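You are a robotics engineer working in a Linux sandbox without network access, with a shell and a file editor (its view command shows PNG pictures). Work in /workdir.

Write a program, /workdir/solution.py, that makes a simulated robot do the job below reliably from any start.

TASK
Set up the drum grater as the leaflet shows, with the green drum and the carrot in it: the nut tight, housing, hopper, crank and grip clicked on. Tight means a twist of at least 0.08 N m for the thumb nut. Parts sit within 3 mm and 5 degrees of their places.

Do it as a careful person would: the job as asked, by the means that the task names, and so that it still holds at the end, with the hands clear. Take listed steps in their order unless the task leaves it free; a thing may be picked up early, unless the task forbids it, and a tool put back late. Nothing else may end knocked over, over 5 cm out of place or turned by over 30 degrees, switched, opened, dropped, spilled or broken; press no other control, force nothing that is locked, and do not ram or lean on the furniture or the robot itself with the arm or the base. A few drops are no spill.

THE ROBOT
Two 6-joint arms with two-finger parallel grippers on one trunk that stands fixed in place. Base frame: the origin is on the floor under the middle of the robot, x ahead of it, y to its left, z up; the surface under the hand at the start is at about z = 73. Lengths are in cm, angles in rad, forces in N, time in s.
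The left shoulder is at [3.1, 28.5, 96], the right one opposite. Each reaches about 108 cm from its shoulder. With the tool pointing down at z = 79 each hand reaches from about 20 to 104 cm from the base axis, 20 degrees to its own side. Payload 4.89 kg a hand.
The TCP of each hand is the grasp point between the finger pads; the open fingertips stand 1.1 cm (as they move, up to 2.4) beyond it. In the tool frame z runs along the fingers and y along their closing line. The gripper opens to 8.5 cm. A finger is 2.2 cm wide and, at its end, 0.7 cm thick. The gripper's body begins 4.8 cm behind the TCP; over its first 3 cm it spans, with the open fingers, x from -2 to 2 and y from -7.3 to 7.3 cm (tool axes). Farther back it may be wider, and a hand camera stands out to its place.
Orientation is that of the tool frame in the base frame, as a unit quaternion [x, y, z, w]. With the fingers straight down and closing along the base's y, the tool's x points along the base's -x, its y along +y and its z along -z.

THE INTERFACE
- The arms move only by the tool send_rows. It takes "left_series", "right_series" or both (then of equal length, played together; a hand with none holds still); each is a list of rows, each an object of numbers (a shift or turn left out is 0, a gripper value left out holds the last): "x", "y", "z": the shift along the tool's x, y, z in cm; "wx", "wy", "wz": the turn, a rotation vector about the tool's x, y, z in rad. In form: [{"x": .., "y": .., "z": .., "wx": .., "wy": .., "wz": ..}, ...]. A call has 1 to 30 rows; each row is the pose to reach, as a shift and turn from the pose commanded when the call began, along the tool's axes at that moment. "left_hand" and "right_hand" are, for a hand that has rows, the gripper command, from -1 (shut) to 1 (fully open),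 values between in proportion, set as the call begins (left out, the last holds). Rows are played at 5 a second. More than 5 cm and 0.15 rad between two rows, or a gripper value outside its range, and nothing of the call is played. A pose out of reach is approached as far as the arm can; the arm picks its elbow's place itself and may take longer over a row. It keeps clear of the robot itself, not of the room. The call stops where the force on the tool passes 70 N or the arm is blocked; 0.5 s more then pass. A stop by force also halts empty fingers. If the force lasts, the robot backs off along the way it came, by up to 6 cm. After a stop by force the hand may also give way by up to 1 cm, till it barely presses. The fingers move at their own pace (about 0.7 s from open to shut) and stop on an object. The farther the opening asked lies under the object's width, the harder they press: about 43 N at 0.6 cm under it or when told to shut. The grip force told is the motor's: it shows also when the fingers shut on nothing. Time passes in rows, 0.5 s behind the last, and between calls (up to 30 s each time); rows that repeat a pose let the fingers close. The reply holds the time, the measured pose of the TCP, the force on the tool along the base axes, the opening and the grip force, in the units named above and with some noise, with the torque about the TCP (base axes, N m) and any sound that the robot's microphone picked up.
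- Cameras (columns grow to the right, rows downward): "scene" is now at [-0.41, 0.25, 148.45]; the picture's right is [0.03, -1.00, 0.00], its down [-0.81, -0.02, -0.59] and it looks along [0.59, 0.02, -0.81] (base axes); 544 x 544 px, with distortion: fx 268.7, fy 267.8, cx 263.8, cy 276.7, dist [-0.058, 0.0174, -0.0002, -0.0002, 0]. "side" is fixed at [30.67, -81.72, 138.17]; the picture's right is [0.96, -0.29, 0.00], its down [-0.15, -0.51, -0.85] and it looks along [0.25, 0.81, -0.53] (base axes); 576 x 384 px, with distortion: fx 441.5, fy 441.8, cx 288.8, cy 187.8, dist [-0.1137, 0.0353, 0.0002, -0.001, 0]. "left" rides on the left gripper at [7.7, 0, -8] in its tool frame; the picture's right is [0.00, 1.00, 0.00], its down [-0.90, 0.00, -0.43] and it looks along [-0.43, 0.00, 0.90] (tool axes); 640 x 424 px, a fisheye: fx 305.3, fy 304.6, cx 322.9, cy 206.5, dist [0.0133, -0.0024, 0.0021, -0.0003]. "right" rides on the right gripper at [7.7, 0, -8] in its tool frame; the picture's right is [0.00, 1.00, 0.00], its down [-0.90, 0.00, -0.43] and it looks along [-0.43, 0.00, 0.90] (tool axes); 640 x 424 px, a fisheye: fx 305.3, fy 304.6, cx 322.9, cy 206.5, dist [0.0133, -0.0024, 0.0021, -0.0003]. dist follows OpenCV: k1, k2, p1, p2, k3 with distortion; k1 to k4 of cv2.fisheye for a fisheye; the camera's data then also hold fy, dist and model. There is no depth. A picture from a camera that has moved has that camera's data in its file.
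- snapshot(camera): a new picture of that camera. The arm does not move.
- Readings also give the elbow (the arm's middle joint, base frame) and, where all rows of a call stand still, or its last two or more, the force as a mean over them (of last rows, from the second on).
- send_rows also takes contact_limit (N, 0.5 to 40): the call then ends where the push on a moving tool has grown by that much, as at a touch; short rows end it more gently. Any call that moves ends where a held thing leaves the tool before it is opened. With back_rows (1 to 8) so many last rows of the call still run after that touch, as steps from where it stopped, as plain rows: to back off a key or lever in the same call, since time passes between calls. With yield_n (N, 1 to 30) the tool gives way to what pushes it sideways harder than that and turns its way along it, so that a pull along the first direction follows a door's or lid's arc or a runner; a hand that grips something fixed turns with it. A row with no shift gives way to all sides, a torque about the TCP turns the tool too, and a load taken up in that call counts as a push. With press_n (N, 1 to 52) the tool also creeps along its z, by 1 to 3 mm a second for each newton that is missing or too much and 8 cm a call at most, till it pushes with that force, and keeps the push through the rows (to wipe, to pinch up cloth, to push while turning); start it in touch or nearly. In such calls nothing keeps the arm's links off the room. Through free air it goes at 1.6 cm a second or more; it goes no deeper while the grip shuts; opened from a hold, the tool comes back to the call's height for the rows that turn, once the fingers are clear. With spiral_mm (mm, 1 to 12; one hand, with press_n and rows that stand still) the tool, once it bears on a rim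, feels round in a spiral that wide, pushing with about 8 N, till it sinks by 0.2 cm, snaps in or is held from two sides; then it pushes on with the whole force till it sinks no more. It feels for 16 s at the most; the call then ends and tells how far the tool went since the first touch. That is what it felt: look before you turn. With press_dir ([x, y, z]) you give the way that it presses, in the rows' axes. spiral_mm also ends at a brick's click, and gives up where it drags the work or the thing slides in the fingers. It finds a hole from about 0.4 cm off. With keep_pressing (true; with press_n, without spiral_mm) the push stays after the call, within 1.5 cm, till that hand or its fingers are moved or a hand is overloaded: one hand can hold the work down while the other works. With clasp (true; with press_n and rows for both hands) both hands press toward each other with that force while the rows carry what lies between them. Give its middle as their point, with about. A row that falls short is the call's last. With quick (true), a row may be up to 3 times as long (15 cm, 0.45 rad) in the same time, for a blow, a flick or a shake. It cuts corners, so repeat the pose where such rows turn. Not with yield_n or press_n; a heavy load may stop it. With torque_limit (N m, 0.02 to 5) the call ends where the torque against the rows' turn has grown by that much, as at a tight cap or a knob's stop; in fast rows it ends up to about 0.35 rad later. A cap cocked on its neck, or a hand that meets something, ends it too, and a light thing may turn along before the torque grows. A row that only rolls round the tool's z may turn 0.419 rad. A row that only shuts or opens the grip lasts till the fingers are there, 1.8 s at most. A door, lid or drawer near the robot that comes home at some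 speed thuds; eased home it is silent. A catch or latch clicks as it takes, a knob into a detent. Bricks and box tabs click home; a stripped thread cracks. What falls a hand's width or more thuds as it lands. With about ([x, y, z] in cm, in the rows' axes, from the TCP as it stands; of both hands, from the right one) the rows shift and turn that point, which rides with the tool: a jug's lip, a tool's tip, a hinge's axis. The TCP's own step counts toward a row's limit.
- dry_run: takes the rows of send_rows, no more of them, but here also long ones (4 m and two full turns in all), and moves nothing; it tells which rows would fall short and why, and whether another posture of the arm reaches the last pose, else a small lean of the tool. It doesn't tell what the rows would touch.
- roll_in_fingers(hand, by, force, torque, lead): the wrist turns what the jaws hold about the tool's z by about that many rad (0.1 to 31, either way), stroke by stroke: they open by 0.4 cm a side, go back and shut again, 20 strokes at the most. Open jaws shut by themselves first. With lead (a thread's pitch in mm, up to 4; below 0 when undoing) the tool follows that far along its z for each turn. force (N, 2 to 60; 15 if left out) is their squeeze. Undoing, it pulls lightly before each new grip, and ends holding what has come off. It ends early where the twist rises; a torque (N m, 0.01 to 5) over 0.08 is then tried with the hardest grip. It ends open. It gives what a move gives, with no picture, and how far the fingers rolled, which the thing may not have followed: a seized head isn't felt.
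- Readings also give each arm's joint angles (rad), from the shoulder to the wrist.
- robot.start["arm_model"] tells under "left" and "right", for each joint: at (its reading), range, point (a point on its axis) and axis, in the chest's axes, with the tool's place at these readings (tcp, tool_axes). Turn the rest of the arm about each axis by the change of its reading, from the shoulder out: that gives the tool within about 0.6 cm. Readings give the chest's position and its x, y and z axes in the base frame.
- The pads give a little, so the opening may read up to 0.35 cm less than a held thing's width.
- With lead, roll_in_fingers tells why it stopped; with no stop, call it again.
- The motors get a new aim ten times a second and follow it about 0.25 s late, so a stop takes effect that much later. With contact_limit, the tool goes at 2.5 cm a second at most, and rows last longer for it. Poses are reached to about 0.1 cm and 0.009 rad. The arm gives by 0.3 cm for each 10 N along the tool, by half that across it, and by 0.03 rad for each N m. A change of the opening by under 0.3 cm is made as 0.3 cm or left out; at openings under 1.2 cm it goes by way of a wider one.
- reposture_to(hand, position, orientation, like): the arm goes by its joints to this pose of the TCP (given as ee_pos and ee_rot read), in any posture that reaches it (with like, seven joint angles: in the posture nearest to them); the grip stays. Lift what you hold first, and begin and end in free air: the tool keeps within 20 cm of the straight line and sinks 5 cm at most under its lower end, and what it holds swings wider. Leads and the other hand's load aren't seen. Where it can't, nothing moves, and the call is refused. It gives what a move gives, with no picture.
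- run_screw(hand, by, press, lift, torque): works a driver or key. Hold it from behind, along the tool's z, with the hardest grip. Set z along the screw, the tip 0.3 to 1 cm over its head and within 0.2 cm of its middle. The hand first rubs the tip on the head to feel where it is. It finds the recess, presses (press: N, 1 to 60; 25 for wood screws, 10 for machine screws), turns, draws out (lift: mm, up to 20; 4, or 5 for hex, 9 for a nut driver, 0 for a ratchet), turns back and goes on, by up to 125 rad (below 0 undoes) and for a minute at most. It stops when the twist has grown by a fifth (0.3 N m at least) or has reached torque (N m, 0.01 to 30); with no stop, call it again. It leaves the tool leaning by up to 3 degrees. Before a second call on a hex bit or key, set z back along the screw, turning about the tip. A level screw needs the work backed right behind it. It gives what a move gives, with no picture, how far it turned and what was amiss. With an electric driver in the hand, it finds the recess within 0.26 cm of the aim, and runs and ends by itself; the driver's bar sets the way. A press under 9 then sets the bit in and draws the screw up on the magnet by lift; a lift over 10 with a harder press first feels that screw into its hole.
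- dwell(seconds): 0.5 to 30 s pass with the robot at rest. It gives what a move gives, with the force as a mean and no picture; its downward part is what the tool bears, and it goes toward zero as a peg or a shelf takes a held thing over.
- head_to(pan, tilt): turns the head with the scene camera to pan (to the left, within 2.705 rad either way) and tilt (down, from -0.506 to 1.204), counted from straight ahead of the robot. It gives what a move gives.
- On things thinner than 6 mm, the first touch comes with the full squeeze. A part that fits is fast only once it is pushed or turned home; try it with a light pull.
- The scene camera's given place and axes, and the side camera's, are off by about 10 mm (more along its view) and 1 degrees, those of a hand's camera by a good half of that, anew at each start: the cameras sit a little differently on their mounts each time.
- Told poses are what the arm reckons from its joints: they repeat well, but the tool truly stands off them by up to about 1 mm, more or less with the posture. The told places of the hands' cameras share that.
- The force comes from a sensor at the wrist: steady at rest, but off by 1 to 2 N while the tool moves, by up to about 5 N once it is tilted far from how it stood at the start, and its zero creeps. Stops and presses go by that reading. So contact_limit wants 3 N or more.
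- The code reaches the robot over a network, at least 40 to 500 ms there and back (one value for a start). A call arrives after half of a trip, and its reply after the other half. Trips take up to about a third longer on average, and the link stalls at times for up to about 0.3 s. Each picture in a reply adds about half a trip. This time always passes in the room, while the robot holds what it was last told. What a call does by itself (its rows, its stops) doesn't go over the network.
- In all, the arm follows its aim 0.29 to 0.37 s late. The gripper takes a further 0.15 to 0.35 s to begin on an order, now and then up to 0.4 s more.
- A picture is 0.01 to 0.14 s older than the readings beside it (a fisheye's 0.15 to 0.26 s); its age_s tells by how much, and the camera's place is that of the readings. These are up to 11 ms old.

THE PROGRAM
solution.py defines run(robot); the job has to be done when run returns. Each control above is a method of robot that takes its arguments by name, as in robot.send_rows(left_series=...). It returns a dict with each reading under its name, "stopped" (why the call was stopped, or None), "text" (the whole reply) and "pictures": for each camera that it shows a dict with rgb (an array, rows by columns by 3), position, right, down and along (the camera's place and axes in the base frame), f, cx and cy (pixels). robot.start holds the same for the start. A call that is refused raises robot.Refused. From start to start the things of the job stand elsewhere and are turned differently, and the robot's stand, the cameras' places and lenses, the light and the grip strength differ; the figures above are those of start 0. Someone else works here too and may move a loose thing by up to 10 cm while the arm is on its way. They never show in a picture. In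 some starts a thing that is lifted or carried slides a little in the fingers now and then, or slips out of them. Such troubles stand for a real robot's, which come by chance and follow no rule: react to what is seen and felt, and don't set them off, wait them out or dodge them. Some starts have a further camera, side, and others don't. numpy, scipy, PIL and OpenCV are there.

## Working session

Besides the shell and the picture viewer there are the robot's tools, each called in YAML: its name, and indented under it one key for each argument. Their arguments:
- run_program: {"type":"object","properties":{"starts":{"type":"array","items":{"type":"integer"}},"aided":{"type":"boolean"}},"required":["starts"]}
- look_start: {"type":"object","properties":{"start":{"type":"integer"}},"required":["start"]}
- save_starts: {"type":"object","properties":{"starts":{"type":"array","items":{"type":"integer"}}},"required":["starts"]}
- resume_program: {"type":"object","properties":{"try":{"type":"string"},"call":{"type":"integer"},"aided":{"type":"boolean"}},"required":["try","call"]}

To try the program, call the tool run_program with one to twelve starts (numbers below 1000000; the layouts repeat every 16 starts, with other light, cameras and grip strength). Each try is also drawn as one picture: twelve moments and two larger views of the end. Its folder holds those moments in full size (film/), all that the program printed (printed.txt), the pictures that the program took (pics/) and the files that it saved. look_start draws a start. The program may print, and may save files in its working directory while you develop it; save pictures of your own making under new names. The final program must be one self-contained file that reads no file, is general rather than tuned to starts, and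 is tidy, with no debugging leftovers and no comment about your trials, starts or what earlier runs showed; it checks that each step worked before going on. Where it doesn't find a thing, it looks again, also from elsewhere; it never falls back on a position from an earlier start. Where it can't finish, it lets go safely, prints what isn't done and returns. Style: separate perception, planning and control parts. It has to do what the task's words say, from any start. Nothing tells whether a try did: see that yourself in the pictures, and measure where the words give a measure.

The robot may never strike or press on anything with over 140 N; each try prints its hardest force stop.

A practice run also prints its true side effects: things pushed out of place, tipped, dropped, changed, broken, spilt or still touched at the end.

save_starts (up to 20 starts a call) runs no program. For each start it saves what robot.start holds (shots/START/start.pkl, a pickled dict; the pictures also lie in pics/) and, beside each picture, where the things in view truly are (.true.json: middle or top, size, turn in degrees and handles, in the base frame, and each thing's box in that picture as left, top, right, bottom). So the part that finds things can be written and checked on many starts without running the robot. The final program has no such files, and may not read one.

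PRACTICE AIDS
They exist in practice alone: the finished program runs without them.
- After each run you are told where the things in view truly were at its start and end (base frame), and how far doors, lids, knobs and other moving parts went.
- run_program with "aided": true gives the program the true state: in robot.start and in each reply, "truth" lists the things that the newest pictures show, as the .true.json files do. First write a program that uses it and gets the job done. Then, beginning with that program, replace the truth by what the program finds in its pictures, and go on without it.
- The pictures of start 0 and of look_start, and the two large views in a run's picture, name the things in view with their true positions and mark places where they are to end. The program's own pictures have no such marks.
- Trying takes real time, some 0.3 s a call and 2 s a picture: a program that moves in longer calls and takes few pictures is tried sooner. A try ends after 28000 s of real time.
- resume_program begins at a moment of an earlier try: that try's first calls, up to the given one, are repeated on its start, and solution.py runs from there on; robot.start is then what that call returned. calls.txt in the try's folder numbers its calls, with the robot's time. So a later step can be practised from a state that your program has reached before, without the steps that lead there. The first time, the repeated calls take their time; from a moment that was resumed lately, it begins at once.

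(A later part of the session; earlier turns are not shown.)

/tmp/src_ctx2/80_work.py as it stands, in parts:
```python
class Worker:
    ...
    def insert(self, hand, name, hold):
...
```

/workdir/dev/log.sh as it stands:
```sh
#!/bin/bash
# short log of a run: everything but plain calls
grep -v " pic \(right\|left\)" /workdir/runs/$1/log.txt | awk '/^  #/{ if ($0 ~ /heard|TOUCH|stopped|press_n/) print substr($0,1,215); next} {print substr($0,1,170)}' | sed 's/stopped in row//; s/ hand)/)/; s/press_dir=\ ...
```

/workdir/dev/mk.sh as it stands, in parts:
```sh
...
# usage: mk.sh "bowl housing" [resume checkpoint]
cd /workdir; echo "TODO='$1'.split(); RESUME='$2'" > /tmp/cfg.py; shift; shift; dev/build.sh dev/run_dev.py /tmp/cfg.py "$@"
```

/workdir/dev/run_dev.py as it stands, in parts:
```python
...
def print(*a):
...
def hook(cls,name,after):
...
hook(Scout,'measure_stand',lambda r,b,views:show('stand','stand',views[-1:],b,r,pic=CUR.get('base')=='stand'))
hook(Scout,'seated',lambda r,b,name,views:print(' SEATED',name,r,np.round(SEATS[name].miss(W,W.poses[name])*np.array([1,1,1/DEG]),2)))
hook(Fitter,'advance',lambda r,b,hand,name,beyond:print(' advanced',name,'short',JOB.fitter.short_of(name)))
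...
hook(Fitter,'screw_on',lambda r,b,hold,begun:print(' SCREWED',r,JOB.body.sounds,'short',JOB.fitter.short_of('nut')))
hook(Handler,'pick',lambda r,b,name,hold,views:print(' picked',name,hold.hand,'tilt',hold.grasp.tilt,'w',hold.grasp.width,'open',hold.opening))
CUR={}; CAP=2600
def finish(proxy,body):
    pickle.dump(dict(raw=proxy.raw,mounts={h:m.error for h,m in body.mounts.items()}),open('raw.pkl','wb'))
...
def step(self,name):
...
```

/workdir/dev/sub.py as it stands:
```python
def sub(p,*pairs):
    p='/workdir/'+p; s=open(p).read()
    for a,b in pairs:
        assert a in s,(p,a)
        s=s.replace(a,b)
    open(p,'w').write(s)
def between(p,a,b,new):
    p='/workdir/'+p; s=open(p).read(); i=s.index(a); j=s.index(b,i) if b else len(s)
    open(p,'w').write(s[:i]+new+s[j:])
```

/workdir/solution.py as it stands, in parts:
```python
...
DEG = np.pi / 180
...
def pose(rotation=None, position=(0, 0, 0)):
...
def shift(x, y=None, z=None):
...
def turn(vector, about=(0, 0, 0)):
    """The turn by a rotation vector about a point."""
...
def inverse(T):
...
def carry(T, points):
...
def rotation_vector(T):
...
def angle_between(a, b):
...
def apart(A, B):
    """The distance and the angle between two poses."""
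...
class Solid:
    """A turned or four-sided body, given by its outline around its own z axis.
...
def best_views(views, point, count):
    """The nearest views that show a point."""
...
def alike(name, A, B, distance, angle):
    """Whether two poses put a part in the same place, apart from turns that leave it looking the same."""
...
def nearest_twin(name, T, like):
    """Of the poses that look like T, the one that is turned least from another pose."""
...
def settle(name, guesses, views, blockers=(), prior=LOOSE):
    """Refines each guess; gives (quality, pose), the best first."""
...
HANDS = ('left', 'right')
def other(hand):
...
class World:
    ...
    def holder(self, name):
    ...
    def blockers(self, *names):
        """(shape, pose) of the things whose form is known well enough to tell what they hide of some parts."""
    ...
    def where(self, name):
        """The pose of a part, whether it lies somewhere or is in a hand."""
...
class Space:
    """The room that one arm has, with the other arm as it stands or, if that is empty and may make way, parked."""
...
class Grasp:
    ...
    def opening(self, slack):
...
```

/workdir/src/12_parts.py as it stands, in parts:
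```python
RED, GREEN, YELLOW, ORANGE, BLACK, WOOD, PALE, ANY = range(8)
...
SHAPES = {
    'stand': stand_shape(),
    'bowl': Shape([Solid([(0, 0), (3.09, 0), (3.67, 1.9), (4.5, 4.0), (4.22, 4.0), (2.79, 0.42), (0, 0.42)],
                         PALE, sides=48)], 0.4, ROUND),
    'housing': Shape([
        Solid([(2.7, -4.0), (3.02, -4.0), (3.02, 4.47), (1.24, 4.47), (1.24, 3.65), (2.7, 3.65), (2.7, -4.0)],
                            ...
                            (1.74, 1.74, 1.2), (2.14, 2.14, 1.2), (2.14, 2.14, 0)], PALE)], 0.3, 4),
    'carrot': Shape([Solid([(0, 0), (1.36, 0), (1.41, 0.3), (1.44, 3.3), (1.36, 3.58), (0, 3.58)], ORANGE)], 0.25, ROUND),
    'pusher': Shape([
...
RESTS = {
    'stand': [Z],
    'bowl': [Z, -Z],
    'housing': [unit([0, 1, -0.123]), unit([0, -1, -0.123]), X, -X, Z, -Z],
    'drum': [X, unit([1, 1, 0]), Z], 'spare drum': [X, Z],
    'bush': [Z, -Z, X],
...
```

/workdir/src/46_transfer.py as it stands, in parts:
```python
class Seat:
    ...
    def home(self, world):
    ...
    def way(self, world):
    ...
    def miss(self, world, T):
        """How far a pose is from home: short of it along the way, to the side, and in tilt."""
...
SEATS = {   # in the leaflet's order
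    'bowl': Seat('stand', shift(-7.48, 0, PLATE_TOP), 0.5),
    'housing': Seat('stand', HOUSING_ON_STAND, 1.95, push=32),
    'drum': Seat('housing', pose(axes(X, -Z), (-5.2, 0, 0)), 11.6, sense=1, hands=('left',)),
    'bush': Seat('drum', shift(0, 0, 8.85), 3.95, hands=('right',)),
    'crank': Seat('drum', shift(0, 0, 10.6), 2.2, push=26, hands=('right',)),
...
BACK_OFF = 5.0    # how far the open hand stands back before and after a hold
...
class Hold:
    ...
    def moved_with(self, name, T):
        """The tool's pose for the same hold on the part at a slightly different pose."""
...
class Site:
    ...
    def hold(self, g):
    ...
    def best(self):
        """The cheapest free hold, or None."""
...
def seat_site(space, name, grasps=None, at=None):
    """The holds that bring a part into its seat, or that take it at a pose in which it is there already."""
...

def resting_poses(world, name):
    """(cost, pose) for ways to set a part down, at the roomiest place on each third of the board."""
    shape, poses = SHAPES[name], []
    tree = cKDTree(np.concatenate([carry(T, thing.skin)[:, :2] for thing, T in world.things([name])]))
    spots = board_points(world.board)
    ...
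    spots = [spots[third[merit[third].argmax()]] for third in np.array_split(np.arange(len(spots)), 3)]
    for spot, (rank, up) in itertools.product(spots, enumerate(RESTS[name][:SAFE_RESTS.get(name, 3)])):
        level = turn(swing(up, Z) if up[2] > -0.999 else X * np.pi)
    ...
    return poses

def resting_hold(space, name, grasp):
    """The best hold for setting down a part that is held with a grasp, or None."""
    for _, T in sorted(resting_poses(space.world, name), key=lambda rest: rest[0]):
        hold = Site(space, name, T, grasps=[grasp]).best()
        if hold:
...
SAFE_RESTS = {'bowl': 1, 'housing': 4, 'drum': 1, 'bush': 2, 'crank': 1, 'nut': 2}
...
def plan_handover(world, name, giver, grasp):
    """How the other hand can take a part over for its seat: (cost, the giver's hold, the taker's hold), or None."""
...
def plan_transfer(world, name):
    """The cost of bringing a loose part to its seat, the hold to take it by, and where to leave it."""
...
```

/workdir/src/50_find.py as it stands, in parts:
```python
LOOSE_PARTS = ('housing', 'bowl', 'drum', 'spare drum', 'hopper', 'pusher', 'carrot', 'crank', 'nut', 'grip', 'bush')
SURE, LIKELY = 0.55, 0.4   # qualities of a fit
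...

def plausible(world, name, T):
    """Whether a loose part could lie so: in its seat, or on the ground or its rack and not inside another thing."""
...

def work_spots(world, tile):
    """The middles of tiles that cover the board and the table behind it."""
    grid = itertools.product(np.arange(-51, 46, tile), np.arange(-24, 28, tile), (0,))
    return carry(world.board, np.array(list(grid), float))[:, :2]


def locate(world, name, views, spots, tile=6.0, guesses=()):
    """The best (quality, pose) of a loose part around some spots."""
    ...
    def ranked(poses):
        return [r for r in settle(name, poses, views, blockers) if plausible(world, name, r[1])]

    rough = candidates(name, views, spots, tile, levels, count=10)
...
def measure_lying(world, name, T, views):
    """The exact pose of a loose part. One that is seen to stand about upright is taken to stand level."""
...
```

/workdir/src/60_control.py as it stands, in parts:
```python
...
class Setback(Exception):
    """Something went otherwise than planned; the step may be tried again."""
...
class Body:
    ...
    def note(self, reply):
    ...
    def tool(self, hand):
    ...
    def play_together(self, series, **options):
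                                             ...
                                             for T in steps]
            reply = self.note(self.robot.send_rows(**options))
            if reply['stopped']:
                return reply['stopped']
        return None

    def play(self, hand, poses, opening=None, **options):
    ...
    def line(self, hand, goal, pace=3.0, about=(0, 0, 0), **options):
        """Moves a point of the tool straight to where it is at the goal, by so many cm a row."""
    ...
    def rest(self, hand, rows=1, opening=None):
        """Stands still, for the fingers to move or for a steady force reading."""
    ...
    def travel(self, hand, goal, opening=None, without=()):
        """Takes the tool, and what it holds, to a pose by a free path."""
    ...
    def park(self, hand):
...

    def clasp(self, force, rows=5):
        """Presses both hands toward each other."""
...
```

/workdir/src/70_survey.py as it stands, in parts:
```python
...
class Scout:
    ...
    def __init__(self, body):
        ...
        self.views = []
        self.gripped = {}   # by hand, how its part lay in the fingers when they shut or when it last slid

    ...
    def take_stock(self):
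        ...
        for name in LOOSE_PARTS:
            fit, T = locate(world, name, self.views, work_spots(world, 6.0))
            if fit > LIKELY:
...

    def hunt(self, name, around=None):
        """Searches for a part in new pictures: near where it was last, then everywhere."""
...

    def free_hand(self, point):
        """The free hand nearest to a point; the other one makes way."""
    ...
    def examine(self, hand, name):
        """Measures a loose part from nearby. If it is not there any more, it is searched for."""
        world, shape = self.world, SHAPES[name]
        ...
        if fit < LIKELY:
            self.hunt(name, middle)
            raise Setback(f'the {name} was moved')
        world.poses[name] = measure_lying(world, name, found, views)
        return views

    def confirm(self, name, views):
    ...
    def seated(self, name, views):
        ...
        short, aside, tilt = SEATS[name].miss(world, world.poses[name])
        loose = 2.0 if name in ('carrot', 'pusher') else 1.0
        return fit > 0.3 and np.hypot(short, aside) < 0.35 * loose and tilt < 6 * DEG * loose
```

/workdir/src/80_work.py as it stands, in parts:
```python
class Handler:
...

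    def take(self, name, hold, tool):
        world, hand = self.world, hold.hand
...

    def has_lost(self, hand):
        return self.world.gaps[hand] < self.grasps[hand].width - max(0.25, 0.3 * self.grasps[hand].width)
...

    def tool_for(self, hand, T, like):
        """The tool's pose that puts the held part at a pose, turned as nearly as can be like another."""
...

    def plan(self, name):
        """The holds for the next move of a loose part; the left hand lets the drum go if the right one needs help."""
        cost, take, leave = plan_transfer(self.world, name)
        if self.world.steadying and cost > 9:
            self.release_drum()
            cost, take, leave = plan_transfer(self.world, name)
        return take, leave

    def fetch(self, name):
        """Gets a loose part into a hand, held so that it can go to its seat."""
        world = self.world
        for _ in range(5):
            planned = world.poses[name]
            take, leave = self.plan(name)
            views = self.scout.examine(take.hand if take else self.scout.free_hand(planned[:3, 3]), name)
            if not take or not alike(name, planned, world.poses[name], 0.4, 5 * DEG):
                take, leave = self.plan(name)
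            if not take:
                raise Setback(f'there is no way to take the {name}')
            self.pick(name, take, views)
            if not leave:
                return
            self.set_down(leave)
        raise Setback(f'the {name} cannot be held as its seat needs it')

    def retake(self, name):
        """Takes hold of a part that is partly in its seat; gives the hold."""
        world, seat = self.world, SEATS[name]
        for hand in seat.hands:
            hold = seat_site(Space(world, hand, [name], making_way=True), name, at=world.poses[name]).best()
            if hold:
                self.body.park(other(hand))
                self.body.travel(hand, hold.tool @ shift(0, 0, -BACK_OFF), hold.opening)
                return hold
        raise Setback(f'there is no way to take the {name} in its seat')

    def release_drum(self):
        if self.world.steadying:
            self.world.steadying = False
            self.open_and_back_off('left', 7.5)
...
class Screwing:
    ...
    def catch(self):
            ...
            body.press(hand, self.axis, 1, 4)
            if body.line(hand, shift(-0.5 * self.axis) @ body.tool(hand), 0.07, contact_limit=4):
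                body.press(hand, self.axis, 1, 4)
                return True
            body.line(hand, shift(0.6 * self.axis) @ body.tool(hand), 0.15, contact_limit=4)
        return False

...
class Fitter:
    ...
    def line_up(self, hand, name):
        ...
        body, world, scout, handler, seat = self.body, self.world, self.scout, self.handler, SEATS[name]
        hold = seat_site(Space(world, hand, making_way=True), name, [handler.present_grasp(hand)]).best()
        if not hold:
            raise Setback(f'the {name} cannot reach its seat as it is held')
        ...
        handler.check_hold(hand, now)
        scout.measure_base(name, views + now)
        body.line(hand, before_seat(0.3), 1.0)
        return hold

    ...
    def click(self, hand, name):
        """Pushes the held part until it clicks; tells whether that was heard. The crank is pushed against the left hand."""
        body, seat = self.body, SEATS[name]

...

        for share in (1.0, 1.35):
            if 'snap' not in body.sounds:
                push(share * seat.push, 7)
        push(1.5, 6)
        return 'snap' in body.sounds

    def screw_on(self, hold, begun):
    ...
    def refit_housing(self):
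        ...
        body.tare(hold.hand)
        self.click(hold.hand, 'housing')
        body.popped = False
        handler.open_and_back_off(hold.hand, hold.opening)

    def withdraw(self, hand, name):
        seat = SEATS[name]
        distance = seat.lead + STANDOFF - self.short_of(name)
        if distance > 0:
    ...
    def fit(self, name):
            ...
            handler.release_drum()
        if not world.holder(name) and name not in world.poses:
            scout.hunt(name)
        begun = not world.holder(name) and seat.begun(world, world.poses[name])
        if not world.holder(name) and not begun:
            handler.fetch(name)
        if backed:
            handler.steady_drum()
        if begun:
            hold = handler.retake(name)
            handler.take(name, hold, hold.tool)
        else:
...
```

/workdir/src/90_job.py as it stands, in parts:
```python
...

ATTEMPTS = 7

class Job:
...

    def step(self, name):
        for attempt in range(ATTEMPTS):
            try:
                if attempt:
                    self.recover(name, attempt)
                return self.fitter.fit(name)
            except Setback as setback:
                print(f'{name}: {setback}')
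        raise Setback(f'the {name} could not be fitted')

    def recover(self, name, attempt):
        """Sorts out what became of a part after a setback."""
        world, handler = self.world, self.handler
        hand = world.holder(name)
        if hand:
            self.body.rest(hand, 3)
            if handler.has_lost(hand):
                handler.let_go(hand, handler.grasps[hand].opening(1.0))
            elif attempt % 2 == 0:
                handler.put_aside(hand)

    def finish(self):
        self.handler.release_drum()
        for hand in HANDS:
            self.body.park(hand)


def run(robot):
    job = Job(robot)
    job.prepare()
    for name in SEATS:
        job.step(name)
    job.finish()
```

```bash
cd /workdir
cat > /tmp/e.py <<'E'
exec(open('/workdir/dev/sub.py').read())
between('src/80_work.py','    def take(self','    def has_lost','''    def take(self, name, hold, T):
        """Takes hold of a part at a pose. The pads centre it between them and set it square to them."""
        world, hand = self.world, hold.hand
        self.grip(name, hold, hold.moved_with(name, T))
        planned = inverse(hold.grasp.tool)
        off = nearest_twin(name, inverse(self.body.tool(hand)) @ T, planned) @ hold.grasp.tool
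        self.scout.gripped[hand] = shift(off[0, 3], 0, off[2, 3]) @ turn(Y * rotation_vector(off)[1]) @ planned
        self.grasps[hand] = hold.grasp
        world.poses.pop(name, None)
        world.held = {hand: (name, self.scout.gripped[hand]), other(hand): None}

    def pick(self, name, hold, views):
        body, world, hand = self.body, self.world, hold.hand
        body.park(other(hand))
        body.travel(hand, hold.tool @ shift(0, 0, -BACK_OFF), hold.opening)
        self.scout.confirm(name, views + [body.picture(hand)])
        self.take(name, hold, world.poses[name])
        if body.line(hand, shift(0, 0, 4) @ body.tool(hand), 1.5):
            raise Setback(f'the {name} could not be lifted')
        self.check_hold(hand, [body.picture(hand)])

    def hand_over(self, giver):
        """Passes the held part to the other hand, which takes it as its seat needs it."""
        body, world, taker = self.body, self.world, other(giver)
        name = world.held[giver][0]
        plan = taker in SEATS[name].hands and plan_handover(world, name, giver, self.present_grasp(giver))
        if not plan:
            raise Setback(f'the {name} cannot reach its seat as it is held')
        _, show, take = plan
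        body.park(taker)
        body.travel(giver, show.tool)
        body.travel(taker, take.tool @ shift(0, 0, -BACK_OFF), take.opening)
        self.check_hold(giver, [body.picture(giver), body.picture(taker)])
        if not alike(name, show.part, world.where(name), 0.45, 8 * DEG):
            raise Setback(f'the {name} has slid in the fingers')
        self.take(name, take, world.where(name))
        self.open_and_back_off(giver, show.opening)
        self.check_hold(taker, [body.picture(taker), body.picture(giver)])

''')
between('src/80_work.py','    def plan(self','    def retake','''    def plan(self, name):
        """How to take a loose part and where to leave it; the left hand lets the drum go if the right one needs help."""
        world, plans = self.world, []
        for T in ends_swapped(name, world.poses[name]):
            world.poses[name] = T
            plans.append((*plan_transfer(world, name), T))
        cost, take, leave, world.poses[name] = min(plans, key=lambda plan: plan[0])
        if world.steadying and cost > 9:
            self.release_drum()
            return self.plan(name)
        return take, leave

    def fetch(self, name):
        """Gets a loose part into a hand, held so that it can go to its seat."""
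        world = self.world
        for _ in range(4):
            take, leave = self.plan(name)
            planned = world.poses[name]
            views = self.scout.examine(take.hand if take else self.scout.free_hand(planned[:3, 3]), name)
            if self.scout.review(name, views) or not take or not alike(name, planned, world.poses[name], 0.4, 5 * DEG):
                take, leave = self.plan(name)
            if not take:
                raise Setback(f'there is no way to take the {name}')
            self.pick(name, take, views)
            if leave == 'other hand':
                self.hand_over(take.hand)
            if leave in ('seat', 'other hand'):
                return
            self.set_down(leave)
        raise Setback(f'the {name} cannot be held as its seat needs it')

    def seat_hold(self, hand):
        """The hold with which a hand can bring its part to the seat, or None."""
        name = self.world.held[hand][0]
        if hand not in SEATS[name].hands:
            return None
        return seat_site(Space(self.world, hand, making_way=True), name, [self.present_grasp(hand)]).best()

''')
sub('src/80_work.py',('''        hold = seat_site(Space(world, hand, making_way=True), name, [handler.present_grasp(hand)]).best()
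''','''        hold = handler.seat_hold(hand)
'''),('''        scout.measure_base(name, views + now)
''','''        scout.measure_base(name, views + now)
        body.park(other(hand))
'''),('''        if not world.holder(name) and name not in world.poses:
            scout.hunt(name)
''','''        if not world.holder(name) and name not in world.poses:
            scout.hunt(name)
'''),('''            handler.fetch(name)
        if backed:''','''            handler.fetch(name)
        if not begun and not handler.seat_hold(world.holder(name)):
            handler.hand_over(world.holder(name))
        if backed:'''),('handler.take(name, hold, hold.tool)','handler.take(name, hold, world.poses[name])'),
('''    def tool_for(self''','''    def note_loss(self, hand):
        """Opens a hand that its part has slipped from, and leaves the part to be searched for."""
        name = self.world.held[hand][0]
        self.let_go(hand, self.grasps[hand].opening(1.0))
        self.scout.lose(name)

    def tool_for(self'''))
sub('src/90_job.py',('handler.let_go(hand, handler.grasps[hand].opening(1.0))','handler.note_loss(hand)'),('ATTEMPTS = 7','ATTEMPTS = 10'))
between('src/90_job.py','    def finish',None,'''    def finish(self):
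        """Lets go of everything safely and takes the hands clear."""
        handler = self.handler
        for action in [functools.partial(self.empty, hand) for hand in HANDS] + [handler.release_drum] + [
                functools.partial(self.body.park, hand) for hand in HANDS]:
            try:
                action()
            except Setback as setback:
                print(f'while clearing away: {setback}')

    def empty(self, hand):
        if self.world.held[hand] and not self.handler.has_lost(hand):
            self.handler.put_aside(hand)
        self.world.held[hand] = None


def run(robot):
    job = Job(robot)
    try:
        job.prepare()
        for name in SEATS:
            job.step(name)
    except Setback as setback:
        print(f'Stopped: {setback}.')
    job.finish()
    missing = [name for name in SEATS if name not in job.world.fitted]
    print('Not done: ' + ', '.join(missing) + '.' if missing else 'The grater is set up.')
''')
sub('src/60_control.py',('''            reply = self.note(self.robot.send_rows(**options))
''','''            try:
                reply = self.note(self.robot.send_rows(**options))
            except self.robot.Refused as refusal:
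                raise Setback(f'a move was refused: {refusal}') from refusal
'''))
sub('src/46_transfer.py',('''def resting_poses(world, name):
    """(cost, pose) for ways to set a part down, at the roomiest place on each third of the board."""
    shape, poses = SHAPES[name], []
''','''def resting_poses(world, name, ups=None):
    """(cost, pose) for ways to set a part down, at the roomiest place on each third of the board."""
    shape, poses = SHAPES[name], []
    ups = ups or RESTS[name][:SAFE_RESTS.get(name, 3)]
'''),('enumerate(RESTS[name][:SAFE_RESTS.get(name, 3)])','enumerate(ups)'),
('''    """The best hold for setting down a part that is held with a grasp, or None."""
    for _, T in sorted(resting_poses(space.world, name), key=lambda rest: rest[0]):
''','''    """The best hold for setting down a part that is held with a grasp, if need be just as it hangs, or None."""
    level = [T for _, T in sorted(resting_poses(space.world, name), key=lambda rest: rest[0])]
    hanging = [shift(0, 0, 0.8) @ T for _, T in resting_poses(space.world, name, [-grasp.tool[:3, 2]])]
    for T in level + hanging:
'''))
sub('src/12_parts.py',("Solid([(0, 0), (1.36, 0), (1.41, 0.3), (1.44, 3.3), (1.36, 3.58), (0, 3.58)], ORANGE)","Solid([(0, 0), (1.37, 0), (1.42, 0.28), (1.42, 3.3), (1.37, 3.58), (0, 3.58)], ORANGE)"))
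sub('src/50_find.py',('''def plausible(''','''def ends_swapped(name, T):
    """The poses that a part may as well be said to have: either end of the carrot can be its top."""
    if name != 'carrot':
        return [T]
    return [P for P in (T, T @ turn(X * np.pi, SHAPES[name].centre)) if P[2, 2] > -0.5]


def plausible('''),
('''        return [r for r in settle(name, poses, views, blockers) if plausible(world, name, r[1])]
''','''        results = [(fit, ends_swapped(name, T)[0]) for fit, T in settle(name, poses, views, blockers)]
        return [(fit, T) for fit, T in results if plausible(world, name, T)]
'''),
('''def work_spots(world, tile):
    """The middles of tiles that cover the board and the table behind it."""
    grid = itertools.product(np.arange(-51, 46, tile), np.arange(-24, 28, tile), (0,))
    return carry(world.board, np.array(list(grid), float))[:, :2]
''','''def work_spots(world, near=None, reach=0.0):
    """The middles of the tiles that cover the board and the table round it, or of those within reach of some points."""
    grid = itertools.product(np.arange(-57, 52, 6.0), np.arange(-30, 34, 6.0), (0,))
    spots = carry(world.board, np.array(list(grid), float))[:, :2]
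    if near is None:
        return spots
    return spots[np.linalg.norm(spots[:, None] - np.array(near)[:, :2], axis=2).min(axis=1) < reach]
'''))
sub('src/70_survey.py',('work_spots(world, 6.0))','work_spots(world))'),
('''        self.gripped = {}''','''        self.last_seen = {}   # by name, near which point a part got lost
        self.vain_searches = 0
        self.gripped = {}'''),
('''            self.hunt(name, middle)
''','''            self.lose(name)
'''),
('''        """Measures a loose part from nearby. If it is not there any more, it is searched for."""''','''        """Measures a loose part from nearby; gives the pictures."""'''),
('''        world.poses[name] = measure_lying(world, name, found, views)
        return views
''','''        found = min(ends_swapped(name, found), key=lambda P: angle_between(P[:3, 2], T[:3, 2]))
        world.poses[name] = measure_lying(world, name, found, views)
        return views

    def review(self, name, views):
        """Looks whether the loose parts round one of them are still in their places; tells whether any was moved."""
        world, moved = self.world, False
        for neighbour in LOOSE_PARTS:
            T = world.poses.get(neighbour)
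            if T is None or neighbour == name or neighbour in world.fitted or apart(T, world.poses[name])[0] > 20:
                continue
            if best_views(views, T[:3, 3], 1) and settle(neighbour, [T], views, world.blockers(neighbour))[0][0] < 0.3:
                fit, found = locate(world, neighbour, views, work_spots(world, [T[:3, 3]], 14))
                if fit > SURE:
                    world.poses[neighbour], moved = found, True
        return moved
'''),
('''        loose = 2.0 if name in ('carrot', 'pusher') else 1.0
''','''        if fit < 0.2 and not (name == 'drum' and world.steadying):
            self.lose(name)
        loose = 2.0 if name in ('carrot', 'pusher') else 1.0
'''))
between('src/70_survey.py','    def hunt(self','    def free_hand','''    def lose(self, name):
        """Notes that a part is not where it was thought to be."""
        self.last_seen[name] = carry(self.world.poses.pop(name), SHAPES[name].centre)

    def hunt(self, name):
        """Searches for a part in new pictures: near where it was last, then everywhere."""
        world, seat = self.world, SEATS[name]
        rounds = [[carry(world.board, np.array([x, y, 0.0])) for x in xs for y in ys]
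                  for xs, ys in (((-33, -12, 8, 29), (-13, 11)), ((-45, -22, -2, 18, 38), (-20, 16)))]
        if name in self.last_seen:
            rounds.insert(0, [self.last_seen[name] + np.array([x, y, 0]) for x, y in ((-5, 6), (-5, -6), (6, 0))])
        in_seat = [shift(-seat.way(world) * d) @ seat.home(world) for d in np.linspace(0, seat.lead + seat.drop, 4)]
        for n, points in enumerate(rounds if self.vain_searches < 2 else []):
            views = []
            for point in points:
                hand = self.free_hand(point)
                point = np.array([*point[:2], world.level])
                views += filter(None, [self.look(hand, point, 27, self.heading_from(hand, point) + 0.5 * (n % 2), 15 * DEG)])
            fit, T = locate(world, name, views, work_spots(world, points, 20), guesses=in_seat)
            if fit > SURE or fit > LIKELY and (n or self.vain_searches):
                world.poses[name] = T
                return
        self.vain_searches += 1
        raise Setback(f'the {name} is not to be seen')

''')
sub('dev/run_dev.py',("hook(Handler,'pick'","hook(Handler,'hand_over',lambda r,b,giver:print(' HANDED OVER by',giver))\nhook(Scout,'hunt',lambda r,b,name:print(' HUNTED',name,carry(inverse(W.board),W.poses[name][:3,3]),W.poses[name][2,:3]))\nhook(Scout,'review',lambda r,b,name,views:r and print(' REVIEW moved'))\nhook(Handler,'pick'"),
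("np.round(SEATS[name].miss(W,W.poses[name])*np.array([1,1,1/DEG]),2)","np.round(SEATS[name].miss(W,W.poses[name])*np.array([1,1,1/DEG]),2) if name in W.poses else 'lost'"))
E
python3 /tmp/e.py; dev/mk.sh "" ""; grep -n "def fit" -A45 src/80_work.py | tail -50; python3 -m pyflakes solution.py 2>&1 | head
```

```text
370:    def fit(self, name):
371-        """One attempt at one of the leaflet's steps."""
372-        body, world, scout, handler, seat = self.body, self.world, self.scout, self.handler, SEATS[name]
373-        backed = seat.base in ('drum', 'crank')
374-        if body.popped and 'housing' in world.fitted and not world.holder(name):
375-            self.refit_housing()
376-        if not backed:
377-            handler.release_drum()
378-        if not world.holder(name) and name not in world.poses:
379-            scout.hunt(name)
380-        begun = not world.holder(name) and seat.begun(world, world.poses[name])
381-        if not world.holder(name) and not begun:
382-            handler.fetch(name)
383-        if not begun and not handler.seat_hold(world.holder(name)):
384-            handler.hand_over(world.holder(name))
385-        if backed:
386-            handler.steady_drum()
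387-        if begun:
388-            hold = handler.retake(name)
389-            handler.take(name, hold, world.poses[name])
390-        else:
391-            hold = self.line_up(world.holder(name), name)
392-        hand = hold.hand
393-        body.tare(*(HANDS if backed else [hand]))
394-        if name == 'nut':
395-            done = self.screw_on(hold, begun)
396-        else:
397-            if not self.slide_in(hand, name):
398-                self.withdraw(hand, name)
399-                raise Setback(f'the {name} did not go into its seat')
400-            if name == 'grip':
401-                handler.release_drum()
402-            done = not seat.push or self.click(hand, name)
403-        if name == 'drum':
404-            world.poses[name], world.held[hand], world.steadying = world.where(name), None, True
405-        else:
406-            handler.let_go(hand, hold.opening)
407-        if seat.drop:
408-            world.poses[name] = seat.home(world)
409-        if not scout.seated(name, scout.look_at_seat(name)) or not done:
410-            raise Setback(f'the {name} is not home')
411-        world.fitted.append(name)
python3.13: No module named pyflakes
```

```bash
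cd /workdir; cat > /tmp/e.py <<'E'
exec(open('/workdir/dev/sub.py').read())
sub('src/70_survey.py',("if fit < 0.2 and not (name == 'drum' and world.steadying):","if fit < 0.2:"))
sub('src/60_control.py',('''    def clasp(self''','''    def is_fast(self, hand, way):
        """Tries with a light pull whether the held part stays where it was put along a way, and leaves it in touch."""
        fast = self.line(hand, shift(-0.6 * way) @ self.tool(hand), 0.07, contact_limit=4)
        if not fast:
            self.line(hand, shift(0.7 * way) @ self.tool(hand), 0.15, contact_limit=4)
        self.press(hand, way, 1, 4)
        return bool(fast) and 'left the tool' not in fast

    def clasp(self'''))
sub('src/80_work.py',('''            if body.line(hand, shift(-0.5 * self.axis) @ body.tool(hand), 0.07, contact_limit=4):
                body.press(hand, self.axis, 1, 4)
                return True
            body.line(hand, shift(0.6 * self.axis) @ body.tool(hand), 0.15, contact_limit=4)
''','''            if body.is_fast(hand, self.axis):
                return True
'''),
('''        """Pushes the held part until it clicks; tells whether that was heard. The crank is pushed against the left hand."""
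''','''        """Pushes the held part until it clicks; tells whether it is fast. The crank is pushed against the left hand."""
'''),
('''        for share in (1.0, 1.35):
            if 'snap' not in body.sounds:
                push(share * seat.push, 7)
        push(1.5, 6)
        return 'snap' in body.sounds
''','''        def clicked():   # a clip that has popped open may click shut again
            return body.sounds.count('snap') > body.sounds.count('pop')

        for share in (1.0, 1.35):
            if not clicked():
                push(share * seat.push, 7)
        push(1.5, 6)
        return clicked() or body.is_fast(hand, seat.way(self.world))
'''),
('''        if body.popped and 'housing' in world.fitted and not world.holder(name):
            self.refit_housing()
''',''),
('''        self.click(hold.hand, 'housing')
        body.popped = False
''','''        body.popped = not self.click(hold.hand, 'housing')
'''),
('''        if name == 'drum':
            world.poses[name], world.held[hand], world.steadying''','''        body.popped = body.popped and name != 'housing'
        if name == 'drum':
            world.poses[name], world.held[hand], world.steadying'''))
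between('src/90_job.py','    def step(self','    def recover','''    def step(self, name):
        """Does one of the leaflet's steps, and sees that it leaves the housing clicked on."""
        world = self.world
        for attempt in range(ATTEMPTS):
            try:
                if attempt:
                    self.recover(name, attempt)
                if name not in world.fitted:
                    self.secure_housing()
                    self.fitter.fit(name)
                return self.secure_housing()
            except Setback as setback:
                print(f'{name}: {setback}')
        raise Setback(f'the {name} could not be fitted')

    def secure_housing(self):
        if self.body.popped and 'housing' in self.world.fitted and not any(self.world.held.values()):
            self.fitter.refit_housing()

''')
sub('src/80_work.py',('''        handler.open_and_back_off(hold.hand, hold.opening)

    def withdraw''','''        handler.open_and_back_off(hold.hand, hold.opening)
        if body.popped:
            raise Setback('the housing has come undone')

    def withdraw'''))
E
python3 /tmp/e.py; dev/mk.sh "" ""
```

```text
(no output)
```

run_program:
  starts: [17,18]

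```text
start 17: the program ran to its end; ended at 1595 s after 761 calls; force stops 0; side effects: none; picture: runs/014_start17/film.png
truly, at the start (base frame, cm): catch bowl middle [38.6, 14.6, 76.2], turned -55.0 degrees; green grating drum middle [49.9, 29.6, 78.2], turned 107.0 degrees; white bush middle [53.0, -35.8, 75.0], turned 154.0 degrees; carrot piece middle [65.2, 38.8, 76.0], turned 52.0 degrees; wooden pusher middle [40.4, 4.3, 78.4], turned 62.0 degrees; grater housing middle [67.5, -8.3, 77.0], turned -145.0 degrees; grater crank middle [51.9, -28.1, 76.4], turned -90.0 degrees; thumb nut middle [71.8, 1.3, 73.9], turned -11.0 degrees; black crank grip middle [35.4, -18.8, 75.3], turned 102.0 degrees; grater hopper middle [52.2, -19.5, 76.0], turned 93.0 degrees; grater stand middle [56.4, 2.5, 78.6], turned -90.0 degrees; grey parts board middle [51.9, 3.0, 74.9], turned -90.0 degrees; yellow grating drum middle [40.4, 29.6, 78.2], turned 169.0 degrees; stock pot lid middle [85.4, -50.0, 94.4], turned -78.0 degrees; grater leaflet middle [87.5, 24.6, 86.3], turned -92.0 degrees
truly, at the end (base frame, cm): catch bowl middle [56.3, 7.7, 77.8], turned -57.0 degrees; green grating drum middle [56.4, -0.4, 86.3], turned -169.0 degrees; white bush middle [56.5, -3.8, 86.3], turned -11.0 degrees; carrot piece middle [65.2, 38.8, 76.0], turned 52.0 degrees; wooden pusher middle [40.4, 4.3, 78.4], turned 62.0 degrees; grater housing middle [56.4, 0.5, 88.0], turned -89.0 degrees; grater crank middle [56.6, -6.0, 83.2], turned 1.0 degrees; thumb nut middle [56.5, -6.7, 86.3], turned 1.0 degrees; black crank grip middle [56.7, -7.4, 79.8], turned -64.0 degrees; grater hopper middle [52.2, -19.5, 76.0], turned 93.0 degrees; yellow grating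 drum middle [40.4, 29.6, 78.2], turned 174.0 degrees
real 2064 cpu 169

start 18: the program ran to its end; ended at 1097 s after 500 calls; force stops 0; side effects: none; picture: runs/014_start18/film.png
truly, at the start (base frame, cm): catch bowl middle [77.8, 25.6, 76.2], turned 122.0 degrees; green grating drum middle [59.9, 29.6, 78.2], turned 104.0 degrees; white bush middle [48.0, 4.3, 75.0], turned -32.0 degrees; carrot piece middle [68.1, 36.9, 76.0], turned 63.0 degrees; wooden pusher middle [76.2, 38.2, 78.4], turned -36.0 degrees; grater housing middle [72.0, -21.2, 77.0], turned -107.0 degrees; grater crank middle [61.9, -28.1, 76.4], turned -90.0 degrees; thumb nut middle [81.6, -5.2, 73.9], turned -145.0 degrees; black crank grip middle [47.9, -10.4, 75.3], turned 170.0 degrees; grater hopper middle [54.3, -31.8, 76.0], turned 54.0 degrees; yellow grating drum middle [50.4, 29.6, 78.2], turned 167.0 degrees; grey parts board middle [61.9, 3.0, 74.9], turned -90.0 degrees; grater stand middle [66.4, 2.5, 78.6], turned -90.0 degrees; grater leaflet middle [97.2, 24.0, 86.3], turned -94.0 degrees
truly, at the end (base frame, cm): catch bowl middle [66.4, 7.9, 77.8], turned 121.0 degrees; green grating drum middle [66.5, 0.0, 86.4], turned 120.0 degrees; white bush middle [66.5, -3.4, 86.4], turned 145.0 degrees; carrot piece middle [68.1, 36.9, 76.0], turned 63.0 degrees; wooden pusher middle [76.2, 38.2, 78.4], turned -36.0 degrees; grater housing middle [66.5, 0.8, 88.1], turned -90.0 degrees; grater crank middle [66.5, -5.7, 83.3], turned 166.0 degrees; thumb nut middle [66.5, -6.4, 86.4], turned -180.0 degrees; black crank grip middle [66.5, -7.1, 79.9], turned -23.0 degrees; grater hopper middle [54.3, -31.8, 76.0], turned 54.0 degrees; yellow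 grating drum middle [50.4, 29.6, 78.2], turned 172.0 degrees
real 1530 cpu 97
```

```bash
cd /workdir; dev/log.sh 014_start18 | awk '/== bush/{f=1} f' | grep -v "fitted housing\|stand stand" | cut -c1-200 | head -150
```

```text
== bush after call 130 real 324 cpu 44
 examine bush im38 q 0.83 moved [-0.01 -0.02 0.04] [-0.2 0.2 -0. ] at [ -6.27 -18.41 0.05]
 confirm bush im40 q 0.78 moved [-0.01 0. -0.01] [-0. 0. -0.] at [ -6.29 -18.41 0.04]
 held bush im41 q 0.63 moved [ 0.03 0. -0.01] [-0.1 0.1 0. ] at [ -6.28 -18.39 4.02]
 picked bush right tilt 15 w 3.180 open 5.380
 #142 t326 l4 press_n=4 F [-5.7 -2.2 1. ] M [ 0.1 0.05 -0.02] gap 5.640 P [-5.94 0.02 12.82] LF [-5.7 -2.2 1. ] [ 0.1 0.05 -0.02] LP [-5.94 0.02 12.82] 
 held bush im42 q 0.60 moved [-0.02 -0.01 -0.05] [-0. -0.1 0.1] at [12.09 -0.01 12.13]
 fitted drum im43 q 0.33 moved [ 0.01 -0.01 0.1 ] [0.4 0.2 0.2] at [-5.62 -0.02 12.26]
 held bush im44 q 0.70 moved [ 0.01 -0.02 0.01] [-0. 0.1 -0. ] at [ 9.19 -0.01 12.22]
 fitted drum im45 q 0.10 moved [0. 0. 0.] [0. 0. 0.] at [-5.58 -0.03 12.26]
 #151 t346 r18 cl=5 F [-1.3 -0.7 2. ] M [-0.02 -0.19 0.03] gap 3.150 P [ 7.24 0.01 12.16] LF [-0.2 0.1 -0.3] [ 0. 0.07 -0.02] LP [-5.93 0.03 12.81] 15 (right): TOUCH 
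 advanced bush short 0.430
 #152 t348 r4 press_n=7 F [ 1.8 -0.5 4.9] M [-0.03 -0.17 0.04] gap 3.150 P [ 6.99 0. 12.18] LF [ 0.4 -0.2 -0.2] [ 0.02 0.14 -0.04] LP [-5.94 0.02 12.81] 
 slid in bush True short 0.180
 fitted drum im46 q 0.39 moved [ 0.02 -0.02 -0.02] [ 0.4 -0.1 -0. ] at [-5.65 -0.03 12.19]
 seated bush im47 q 0.86 moved [ 0.06 0.03 -0.1 ] [0. 0.8 1. ] at [ 3.5 0.01 12.2 ]
 SEATED bush True [0.3 0.02 1.38]
== crank after call 158 real 415 cpu 49
 examine crank im49 q 0.64 moved [ 0.01 -0.02 0.08] [2.2 0.5 0. ] at [23.04 -4.5 0.86]
 confirm crank im51 q 0.82 moved [-0. -0.02 0.03] [-0. -0. 0.] at [23.04 -4.52 0.89]
 held crank im52 q 0.67 moved [ 0.01 -0.07 -0.02] [-0.2 0.3 -0.3] at [23.02 -4.56 4.81]
 picked crank right tilt 15 w 1.960 open 4.160
 #170 t384 l4 press_n=4 F [-5.4 -1.6 0.6] M [ 0. 0.06 -0.01] gap 5.640 P [-5.93 0.03 12.8 ] LF [-5.4 -1.6 0.6] [ 0. 0.06 -0.01] LP [-5.93 0.03 12.8 ] 
 held crank im53 q 0.50 moved [ 0.01 0.07 -0.01] [ 0.5 -0.2 -0.2] at [12.23 0.05 12.2 ]
 fitted drum im54 q 0.00 moved [0. 0. 0.] [0. 0. 0.] at [-5.62 -0.03 12.19]
 held crank im55 q 0.53 moved [0.02 0.01 0.04] [ 0.1 -0.1 -0. ] at [ 9.14 -0.02 12.2 ]
 fitted drum im56 q 0.00 moved [0. 0. 0.] [0. 0. 0.] at [-5.57 -0.02 12.19]
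 #178 t400 r18 cl=5 F [-1.4 -0.8 2.5] M [-0.03 -0.28 -0.02] gap 1.950 P [ 8.37 0.01 12.11] LF [-0.1 -0.8 0.2] [ 0.11 0.1 -0.01] LP [-5.92 0.04 12.8 ] 16 (right): TOUCH 
 advanced crank short 0.347
 slid in crank True short 0.347
 #179 t402 r7 press_n=26.0 clasp=True F [23. -1. 0.8] M [-0.05 -0.41 -0.09] gap 1.950 P [ 7.98 0.14 12.2 ] LF [-26.6 -2. 3.9] [ 0.13 0.22 -0.09] LP [-5.48 0.11 12.76] {'heard': 'pop, snap'}
 #180 t405 r7 press_n=35.1 clasp=True F [29.7 -0.9 0.2] M [-0.07 -0.39 -0.06] gap 1.950 P [ 7.68 0.14 12.18] LF [-41.1 -4.4 7.7] [ 0.14 0.21 -0.23] LP [-5.43 0.13 12.81] 
 #181 t407 r6 press_n=1.5 clasp=True F [-2.2 1.7 1.3] M [-0.03 -0.38 -0.14] gap 1.950 P [ 7.7 0.1 12.2] LF [-5.1 -0.4 2.7] [ 0.2 0.33 -0.02] LP [-5.41 0.09 12.82] 
 #182 t408 r10 cl=4 F [-1.5 -0.4 0.6] M [-0.02 -0.21 -0.04] gap 1.950 P [ 7.68 0.06 12.18] LF [-0.8 -0.4 1.3] [ 0.13 0.07 -0.01] LP [-5.41 0.08 12.82] 4 (right): TOUCH 
 #183 t410 r4 press_n=1 F [ 3.4 -1.1 0.8] M [-0. -0.28 -0.13] gap 1.950 P [ 7.59 0.07 12.19] LF [-3.6 -0.9 0.4] [ 0.12 0.11 -0.02] LP [-5.51 0.08 12.81] {'heard': 'snap'}
 CLICK crank True pop, snapsnap short -0.433
 fitted drum im57 q 0.09 moved [0. 0. 0.] [0. 0. 0.] at [-5.58 -0.02 12.19]
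 seated crank im58 q 0.65 moved [ 0.36 -0.09 -0.15] [-0.5 0.3 0.7] at [ 4.98 -0.01 12.12]
 SEATED crank True [-0.04 0.05 0.44]
 #199 t444 l7 press_n=32.0 F [-2.6 -1.2 29.9] M [-0.15 0.18 -0.09] gap 3.990 P [-0.44 0.05 19.46] 
 #200 t447 l7 press_n=43.2 F [-1. -1.4 33.5] M [-0.12 0.08 -0.08] gap 3.990 P [-0.34 0.07 17.68] 
 #201 t449 l6 press_n=1.5 F [2.4 3.5 2.9] M [ 0.26 -0.09 -0.07] gap 3.990 P [-0.35 0.07 17.68] 
 #202 t450 l10 cl=4 F [0.8 0.4 1.3] M [ 0.07 0.13 -0.03] gap 3.990 P [-0.35 0.07 17.68] 5 (left): TOUCH 
 #203 t452 l4 press_n=1 F [3.4 3.9 1. ] M [ 0.04 0.08 -0.02] gap 3.990 P [-0.35 0.07 17.68] 
 CLICK housing True short 0.001
== nut after call 205 real 576 cpu 52
 examine nut im60 q 0.67 moved [-0.01 0.03 -0.01] [0.1 0.3 0. ] at [ 3.23 15.19 -1.11]
 confirm nut im62 q 0.50 moved [0. 0. 0.] [0. 0. 0.] at [ 3.23 15.19 -1.11]
 held nut im63 q 0.65 moved [ 0.01 -0.02 -0.01] [-0. -0. -0.] at [ 3.28 15.17 2.84]
 picked nut right tilt 0 w 2.840 open 5.040
 fitted drum im64 q 0.14 moved [0. 0. 0.] [0. 0. 0.] at [-5.56 -0.03 12.17]
 #226 t505 l4 press_n=4 F [-4.8 -1.3 3.9] M [ 0.09 0.01 -0.15] gap 5.730 P [-5.68 -0.34 12.82] LF [-4.8 -1.3 3.9] [ 0.09 0.01 -0.15] LP [-5.68 -0.34 12.82] 
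 held nut im65 q 0.79 moved [ 0.05 0.04 -0.05] [0. 0. 0.1] at [12.32 0.02 12.06]
 fitted drum im66 q 0.28 moved [-0.01 0.02 0.04] [ 0.2 -0. -0.1] at [-5.6 0. 12.22]
 held nut im67 q 0.74 moved [ 0.01 0.02 -0.01] [-0. -0.1 -0. ] at [ 9.2 0.06 12.2 ]
 fitted drum im68 q 0.00 moved [0. 0. 0.] [0. 0. 0.] at [-5.61 0.01 12.22]
 #233 t518 r7 cl=5 F [-0.6 -1.2 1.5] M [-0.04 -0.3 -0.02] gap 2.730 P [ 9.94 0.05 12.24] LF [-0.2 0.2 1.5] [ 0.02 0.1 -0.04] LP [-5.67 -0.33 12.81] 6 (right): TOUCH 
 advanced nut short 0.883
 #235 t527 r29 press_n=5 F [ 3.5 -0.1 1.6] M [-0.03 -0.3 -0.12] gap 2.760 P [ 9.76 0. 12.19] LF [-3.7 -1.2 0.9] [ 0.01 0.13 -0.16] LP [-5.76 -0.33 12.81] 
 #236 t528 r4 press_n=1 F [ 1.7 -0.5 1. ] M [-0.05 -0.3 -0.06] gap 2.760 P [ 9.77 0.03 12.19] LF [-3.1 -0.7 0.3] [ 0.04 0.1 -0.11] LP [-5.75 -0.32 12.81] 
 #237 t530 r10 cl=4 F [-1.4 -0.4 1.5] M [-0.05 -0.28 -0.14] gap 2.760 P [ 9.87 -0.03 12.16] LF [ 0.3 -0.5 -0.1] [ 0.07 0.09 -0.07] LP [-5.67 -0.34 12.8 ] 6 (right): TOUCH 
 #238 t532 r4 press_n=1 F [ 1.9 -0. 1.4] M [-0.06 -0.24 -0.09] gap 2.760 P [ 9.76 -0.04 12.18] LF [-2.6 -1.1 0.1] [ 0.08 0.12 -0.08] LP [-5.76 -0.34 12.83] 
 #269 t627 r30 torque_limit=0.2 F [-0.9 0.3 1.7] M [-0.2 -0.26 -0.14] gap 2.760 P [ 9.06 -0.06 12.2 ] LF [ 0.2 -0.4 -0.2] [ 0.31 0.1 -0.07] LP [-5.67 -0.34 12.84] 3 (right): the torque gre
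 SCREWED True short 0.013
 fitted drum im69 q 0.00 moved [0. 0. 0.] [0. 0. 0.] at [-5.6 0.03 12.2 ]
 seated nut im70 q 0.85 moved [ 0.08 -0.1 -0.08] [ 0. 0.1 -0.5] at [ 6.28 -0.06 12.16]
 SEATED nut True [0.08 0.08 0.61]
== grip after call 287 real 1040 cpu 57
 examine grip im72 q 0.76 moved [ 0.01 -0.02 0.08] [-2.4 0.4 -0.1] at [ 8.1 -20.21 1.16]
 confirm grip im74 q 0.84 moved [ 0.01 0.01 -0. ] [ 0.1 -0. -0.3] at [ 8.1 -20.19 1.16]
 held grip im75 q 0.75 moved [ 0.02 -0. -0. ] [-0. 0. 0.1] at [ 8.12 -20.25 5.19]
 picked grip right tilt 60 w 2.140 open 4.340
 #299 t683 l4 press_n=4 F [-5. -2.2 -0.1] M [ 0.17 0.04 -0.05] gap 5.670 P [-5.64 -0.32 12.84] LF [-5. -2.2 -0.1] [ 0.17 0.04 -0.05] LP [-5.64 -0.32 12.84] 
 held grip im76 q 0.69 moved [ 0.04 -0.03 0. ] [ 0. -0. 0.1] at [12.76 0.07 5.77]
 fitted drum im77 q 0.00 moved [0. 0. 0.] [0. 0. 0.] at [-5.59 -0.01 12.2 ]
 fitted crank im77 q 0.30 moved [0.05 0.1 0.05] [ 1.7 0.1 -0.4] at [ 5.03 -0.02 12.18]
 held grip im78 q 0.75 moved [0.02 0.01 0. ] [-0. -0. -0.] at [9.85 0.26 5.74]
 fitted drum im79 q 0.00 moved [0. 0. 0.] [0. 0. 0.] at [-5.54 -0. 12.21]
 fitted crank im79 q 0.42 moved [ 0.04 0.02 -0.01] [ 0.5 -0.2 -0. ] at [ 5.11 -0.03 12.17]
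 #307 t698 r18 cl=5 F [1. 0.6 1.2] M [-0.01 -0.09 0.03] gap 2.280 P [8.96 0.32 7.56] LF [-1.1 -0.5 -0.6] [ 0.14 0.2 -0.05] LP [-5.68 -0.31 12.86] 18 (right): TOUCH 
 advanced grip short 0.095
 slid in grip True short 0.095
 #310 t704 r7 press_n=22.0 F [12.1 -0.5 -1. ] M [ 0.05 -0.26 0.03] gap 2.280 P [7.69 0.37 7.42] {'heard': 'pop'}
 #311 t706 r7 press_n=29.7 F [13. 0.1 -4.4] M [ 0.02 -0.2 0.03] gap 2.280 P [5.88 0.34 7.36] 
 #312 t709 r6 press_n=1.5 F [ 3.1 -0.2 -1.3] M [-0. -0.19 0.03] gap 2.280 P [6.04 0.34 7.5 ] 
 #314 t713 r6 cl=4 F [ 1.4 -0.3 -0.5] M [ 0.04 -0.1 0.01] gap 2.280 P [6.03 0.3 7.48] 6 (right): TOUCH 
 #315 t715 r4 press_n=1 F [ 1.3 0. -0.2] M [-0.01 -0.13 0.05] gap 2.280 P [6.04 0.29 7.47] 
 CLICK grip False pop short -2.825
 fitted drum im80 q 0.00 moved [0. 0. 0.] [0. 0. 0.] at [-5.54 0.07 12.21]
 fitted crank im80 q 0.07 moved [0. 0. 0.] [-0. -0. -0.] at [ 5.11 0.05 12.17]
 seated grip im81 q 0.13 moved [0. 0. 0.] [0. 0. 0.] at [3.04 0.28 5.73]
 SEATED grip False lost
grip: the grip is not home
 #329 t751 l7 press_n=32.0 F [ 1. -7.4 29.4] M [-0.07 0.43 0.03] gap 3.990 P [-0.2 0.08 19.28] {'heard': 'snap'}
 #330 t753 l6 press_n=1.5 F [ 1.1 -3.5 1.2] M [0.26 0.22 0.04] gap 3.990 P [-0.29 0.07 19.26] 
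 CLICK housing True snap short -0.003
 HUNTED grip [ 25.84 -34.498 -0.093] [ 0.999 -0.018 -0.042]
grip: the grip was moved
 HUNTED grip [ 28.536 -29.339 -0.001] [ 0.999 -0.034 -0.035]
grip: the grip was moved
 HUNTED grip [ 28.58 -29.301 0.078] [ 0.998 -0.03 -0.057]
grip: the grip was moved
 #452 t981 l14 F [ 0.9 -1.4 0.3] M [ 0.19 0.17 -0.03] gap 5.550 P {'heard': 'pop'}
 HUNTED grip [-51.293 -10.813 0.948] [ 0.958 0.034 -0.286]
grip: the grip was moved
grip: the fingers missed the housing
grip: the fingers missed the housing
grip: the fingers missed the housing
 #491 t1077 l10 cl=8 F [ 1.2 -0.3 -0.1] M [ 0.06 0.22 -0.03] gap 5.610 P [-0.29 -1.04 22.88] 4 (left): TOUCH 
grip: the fingers missed the housing
grip: the fingers missed the housing
Stopped: the grip could not be fitted.
Not done: grip, hopper, carrot, pusher.
== end after call 500 real 1528 cpu 95
```

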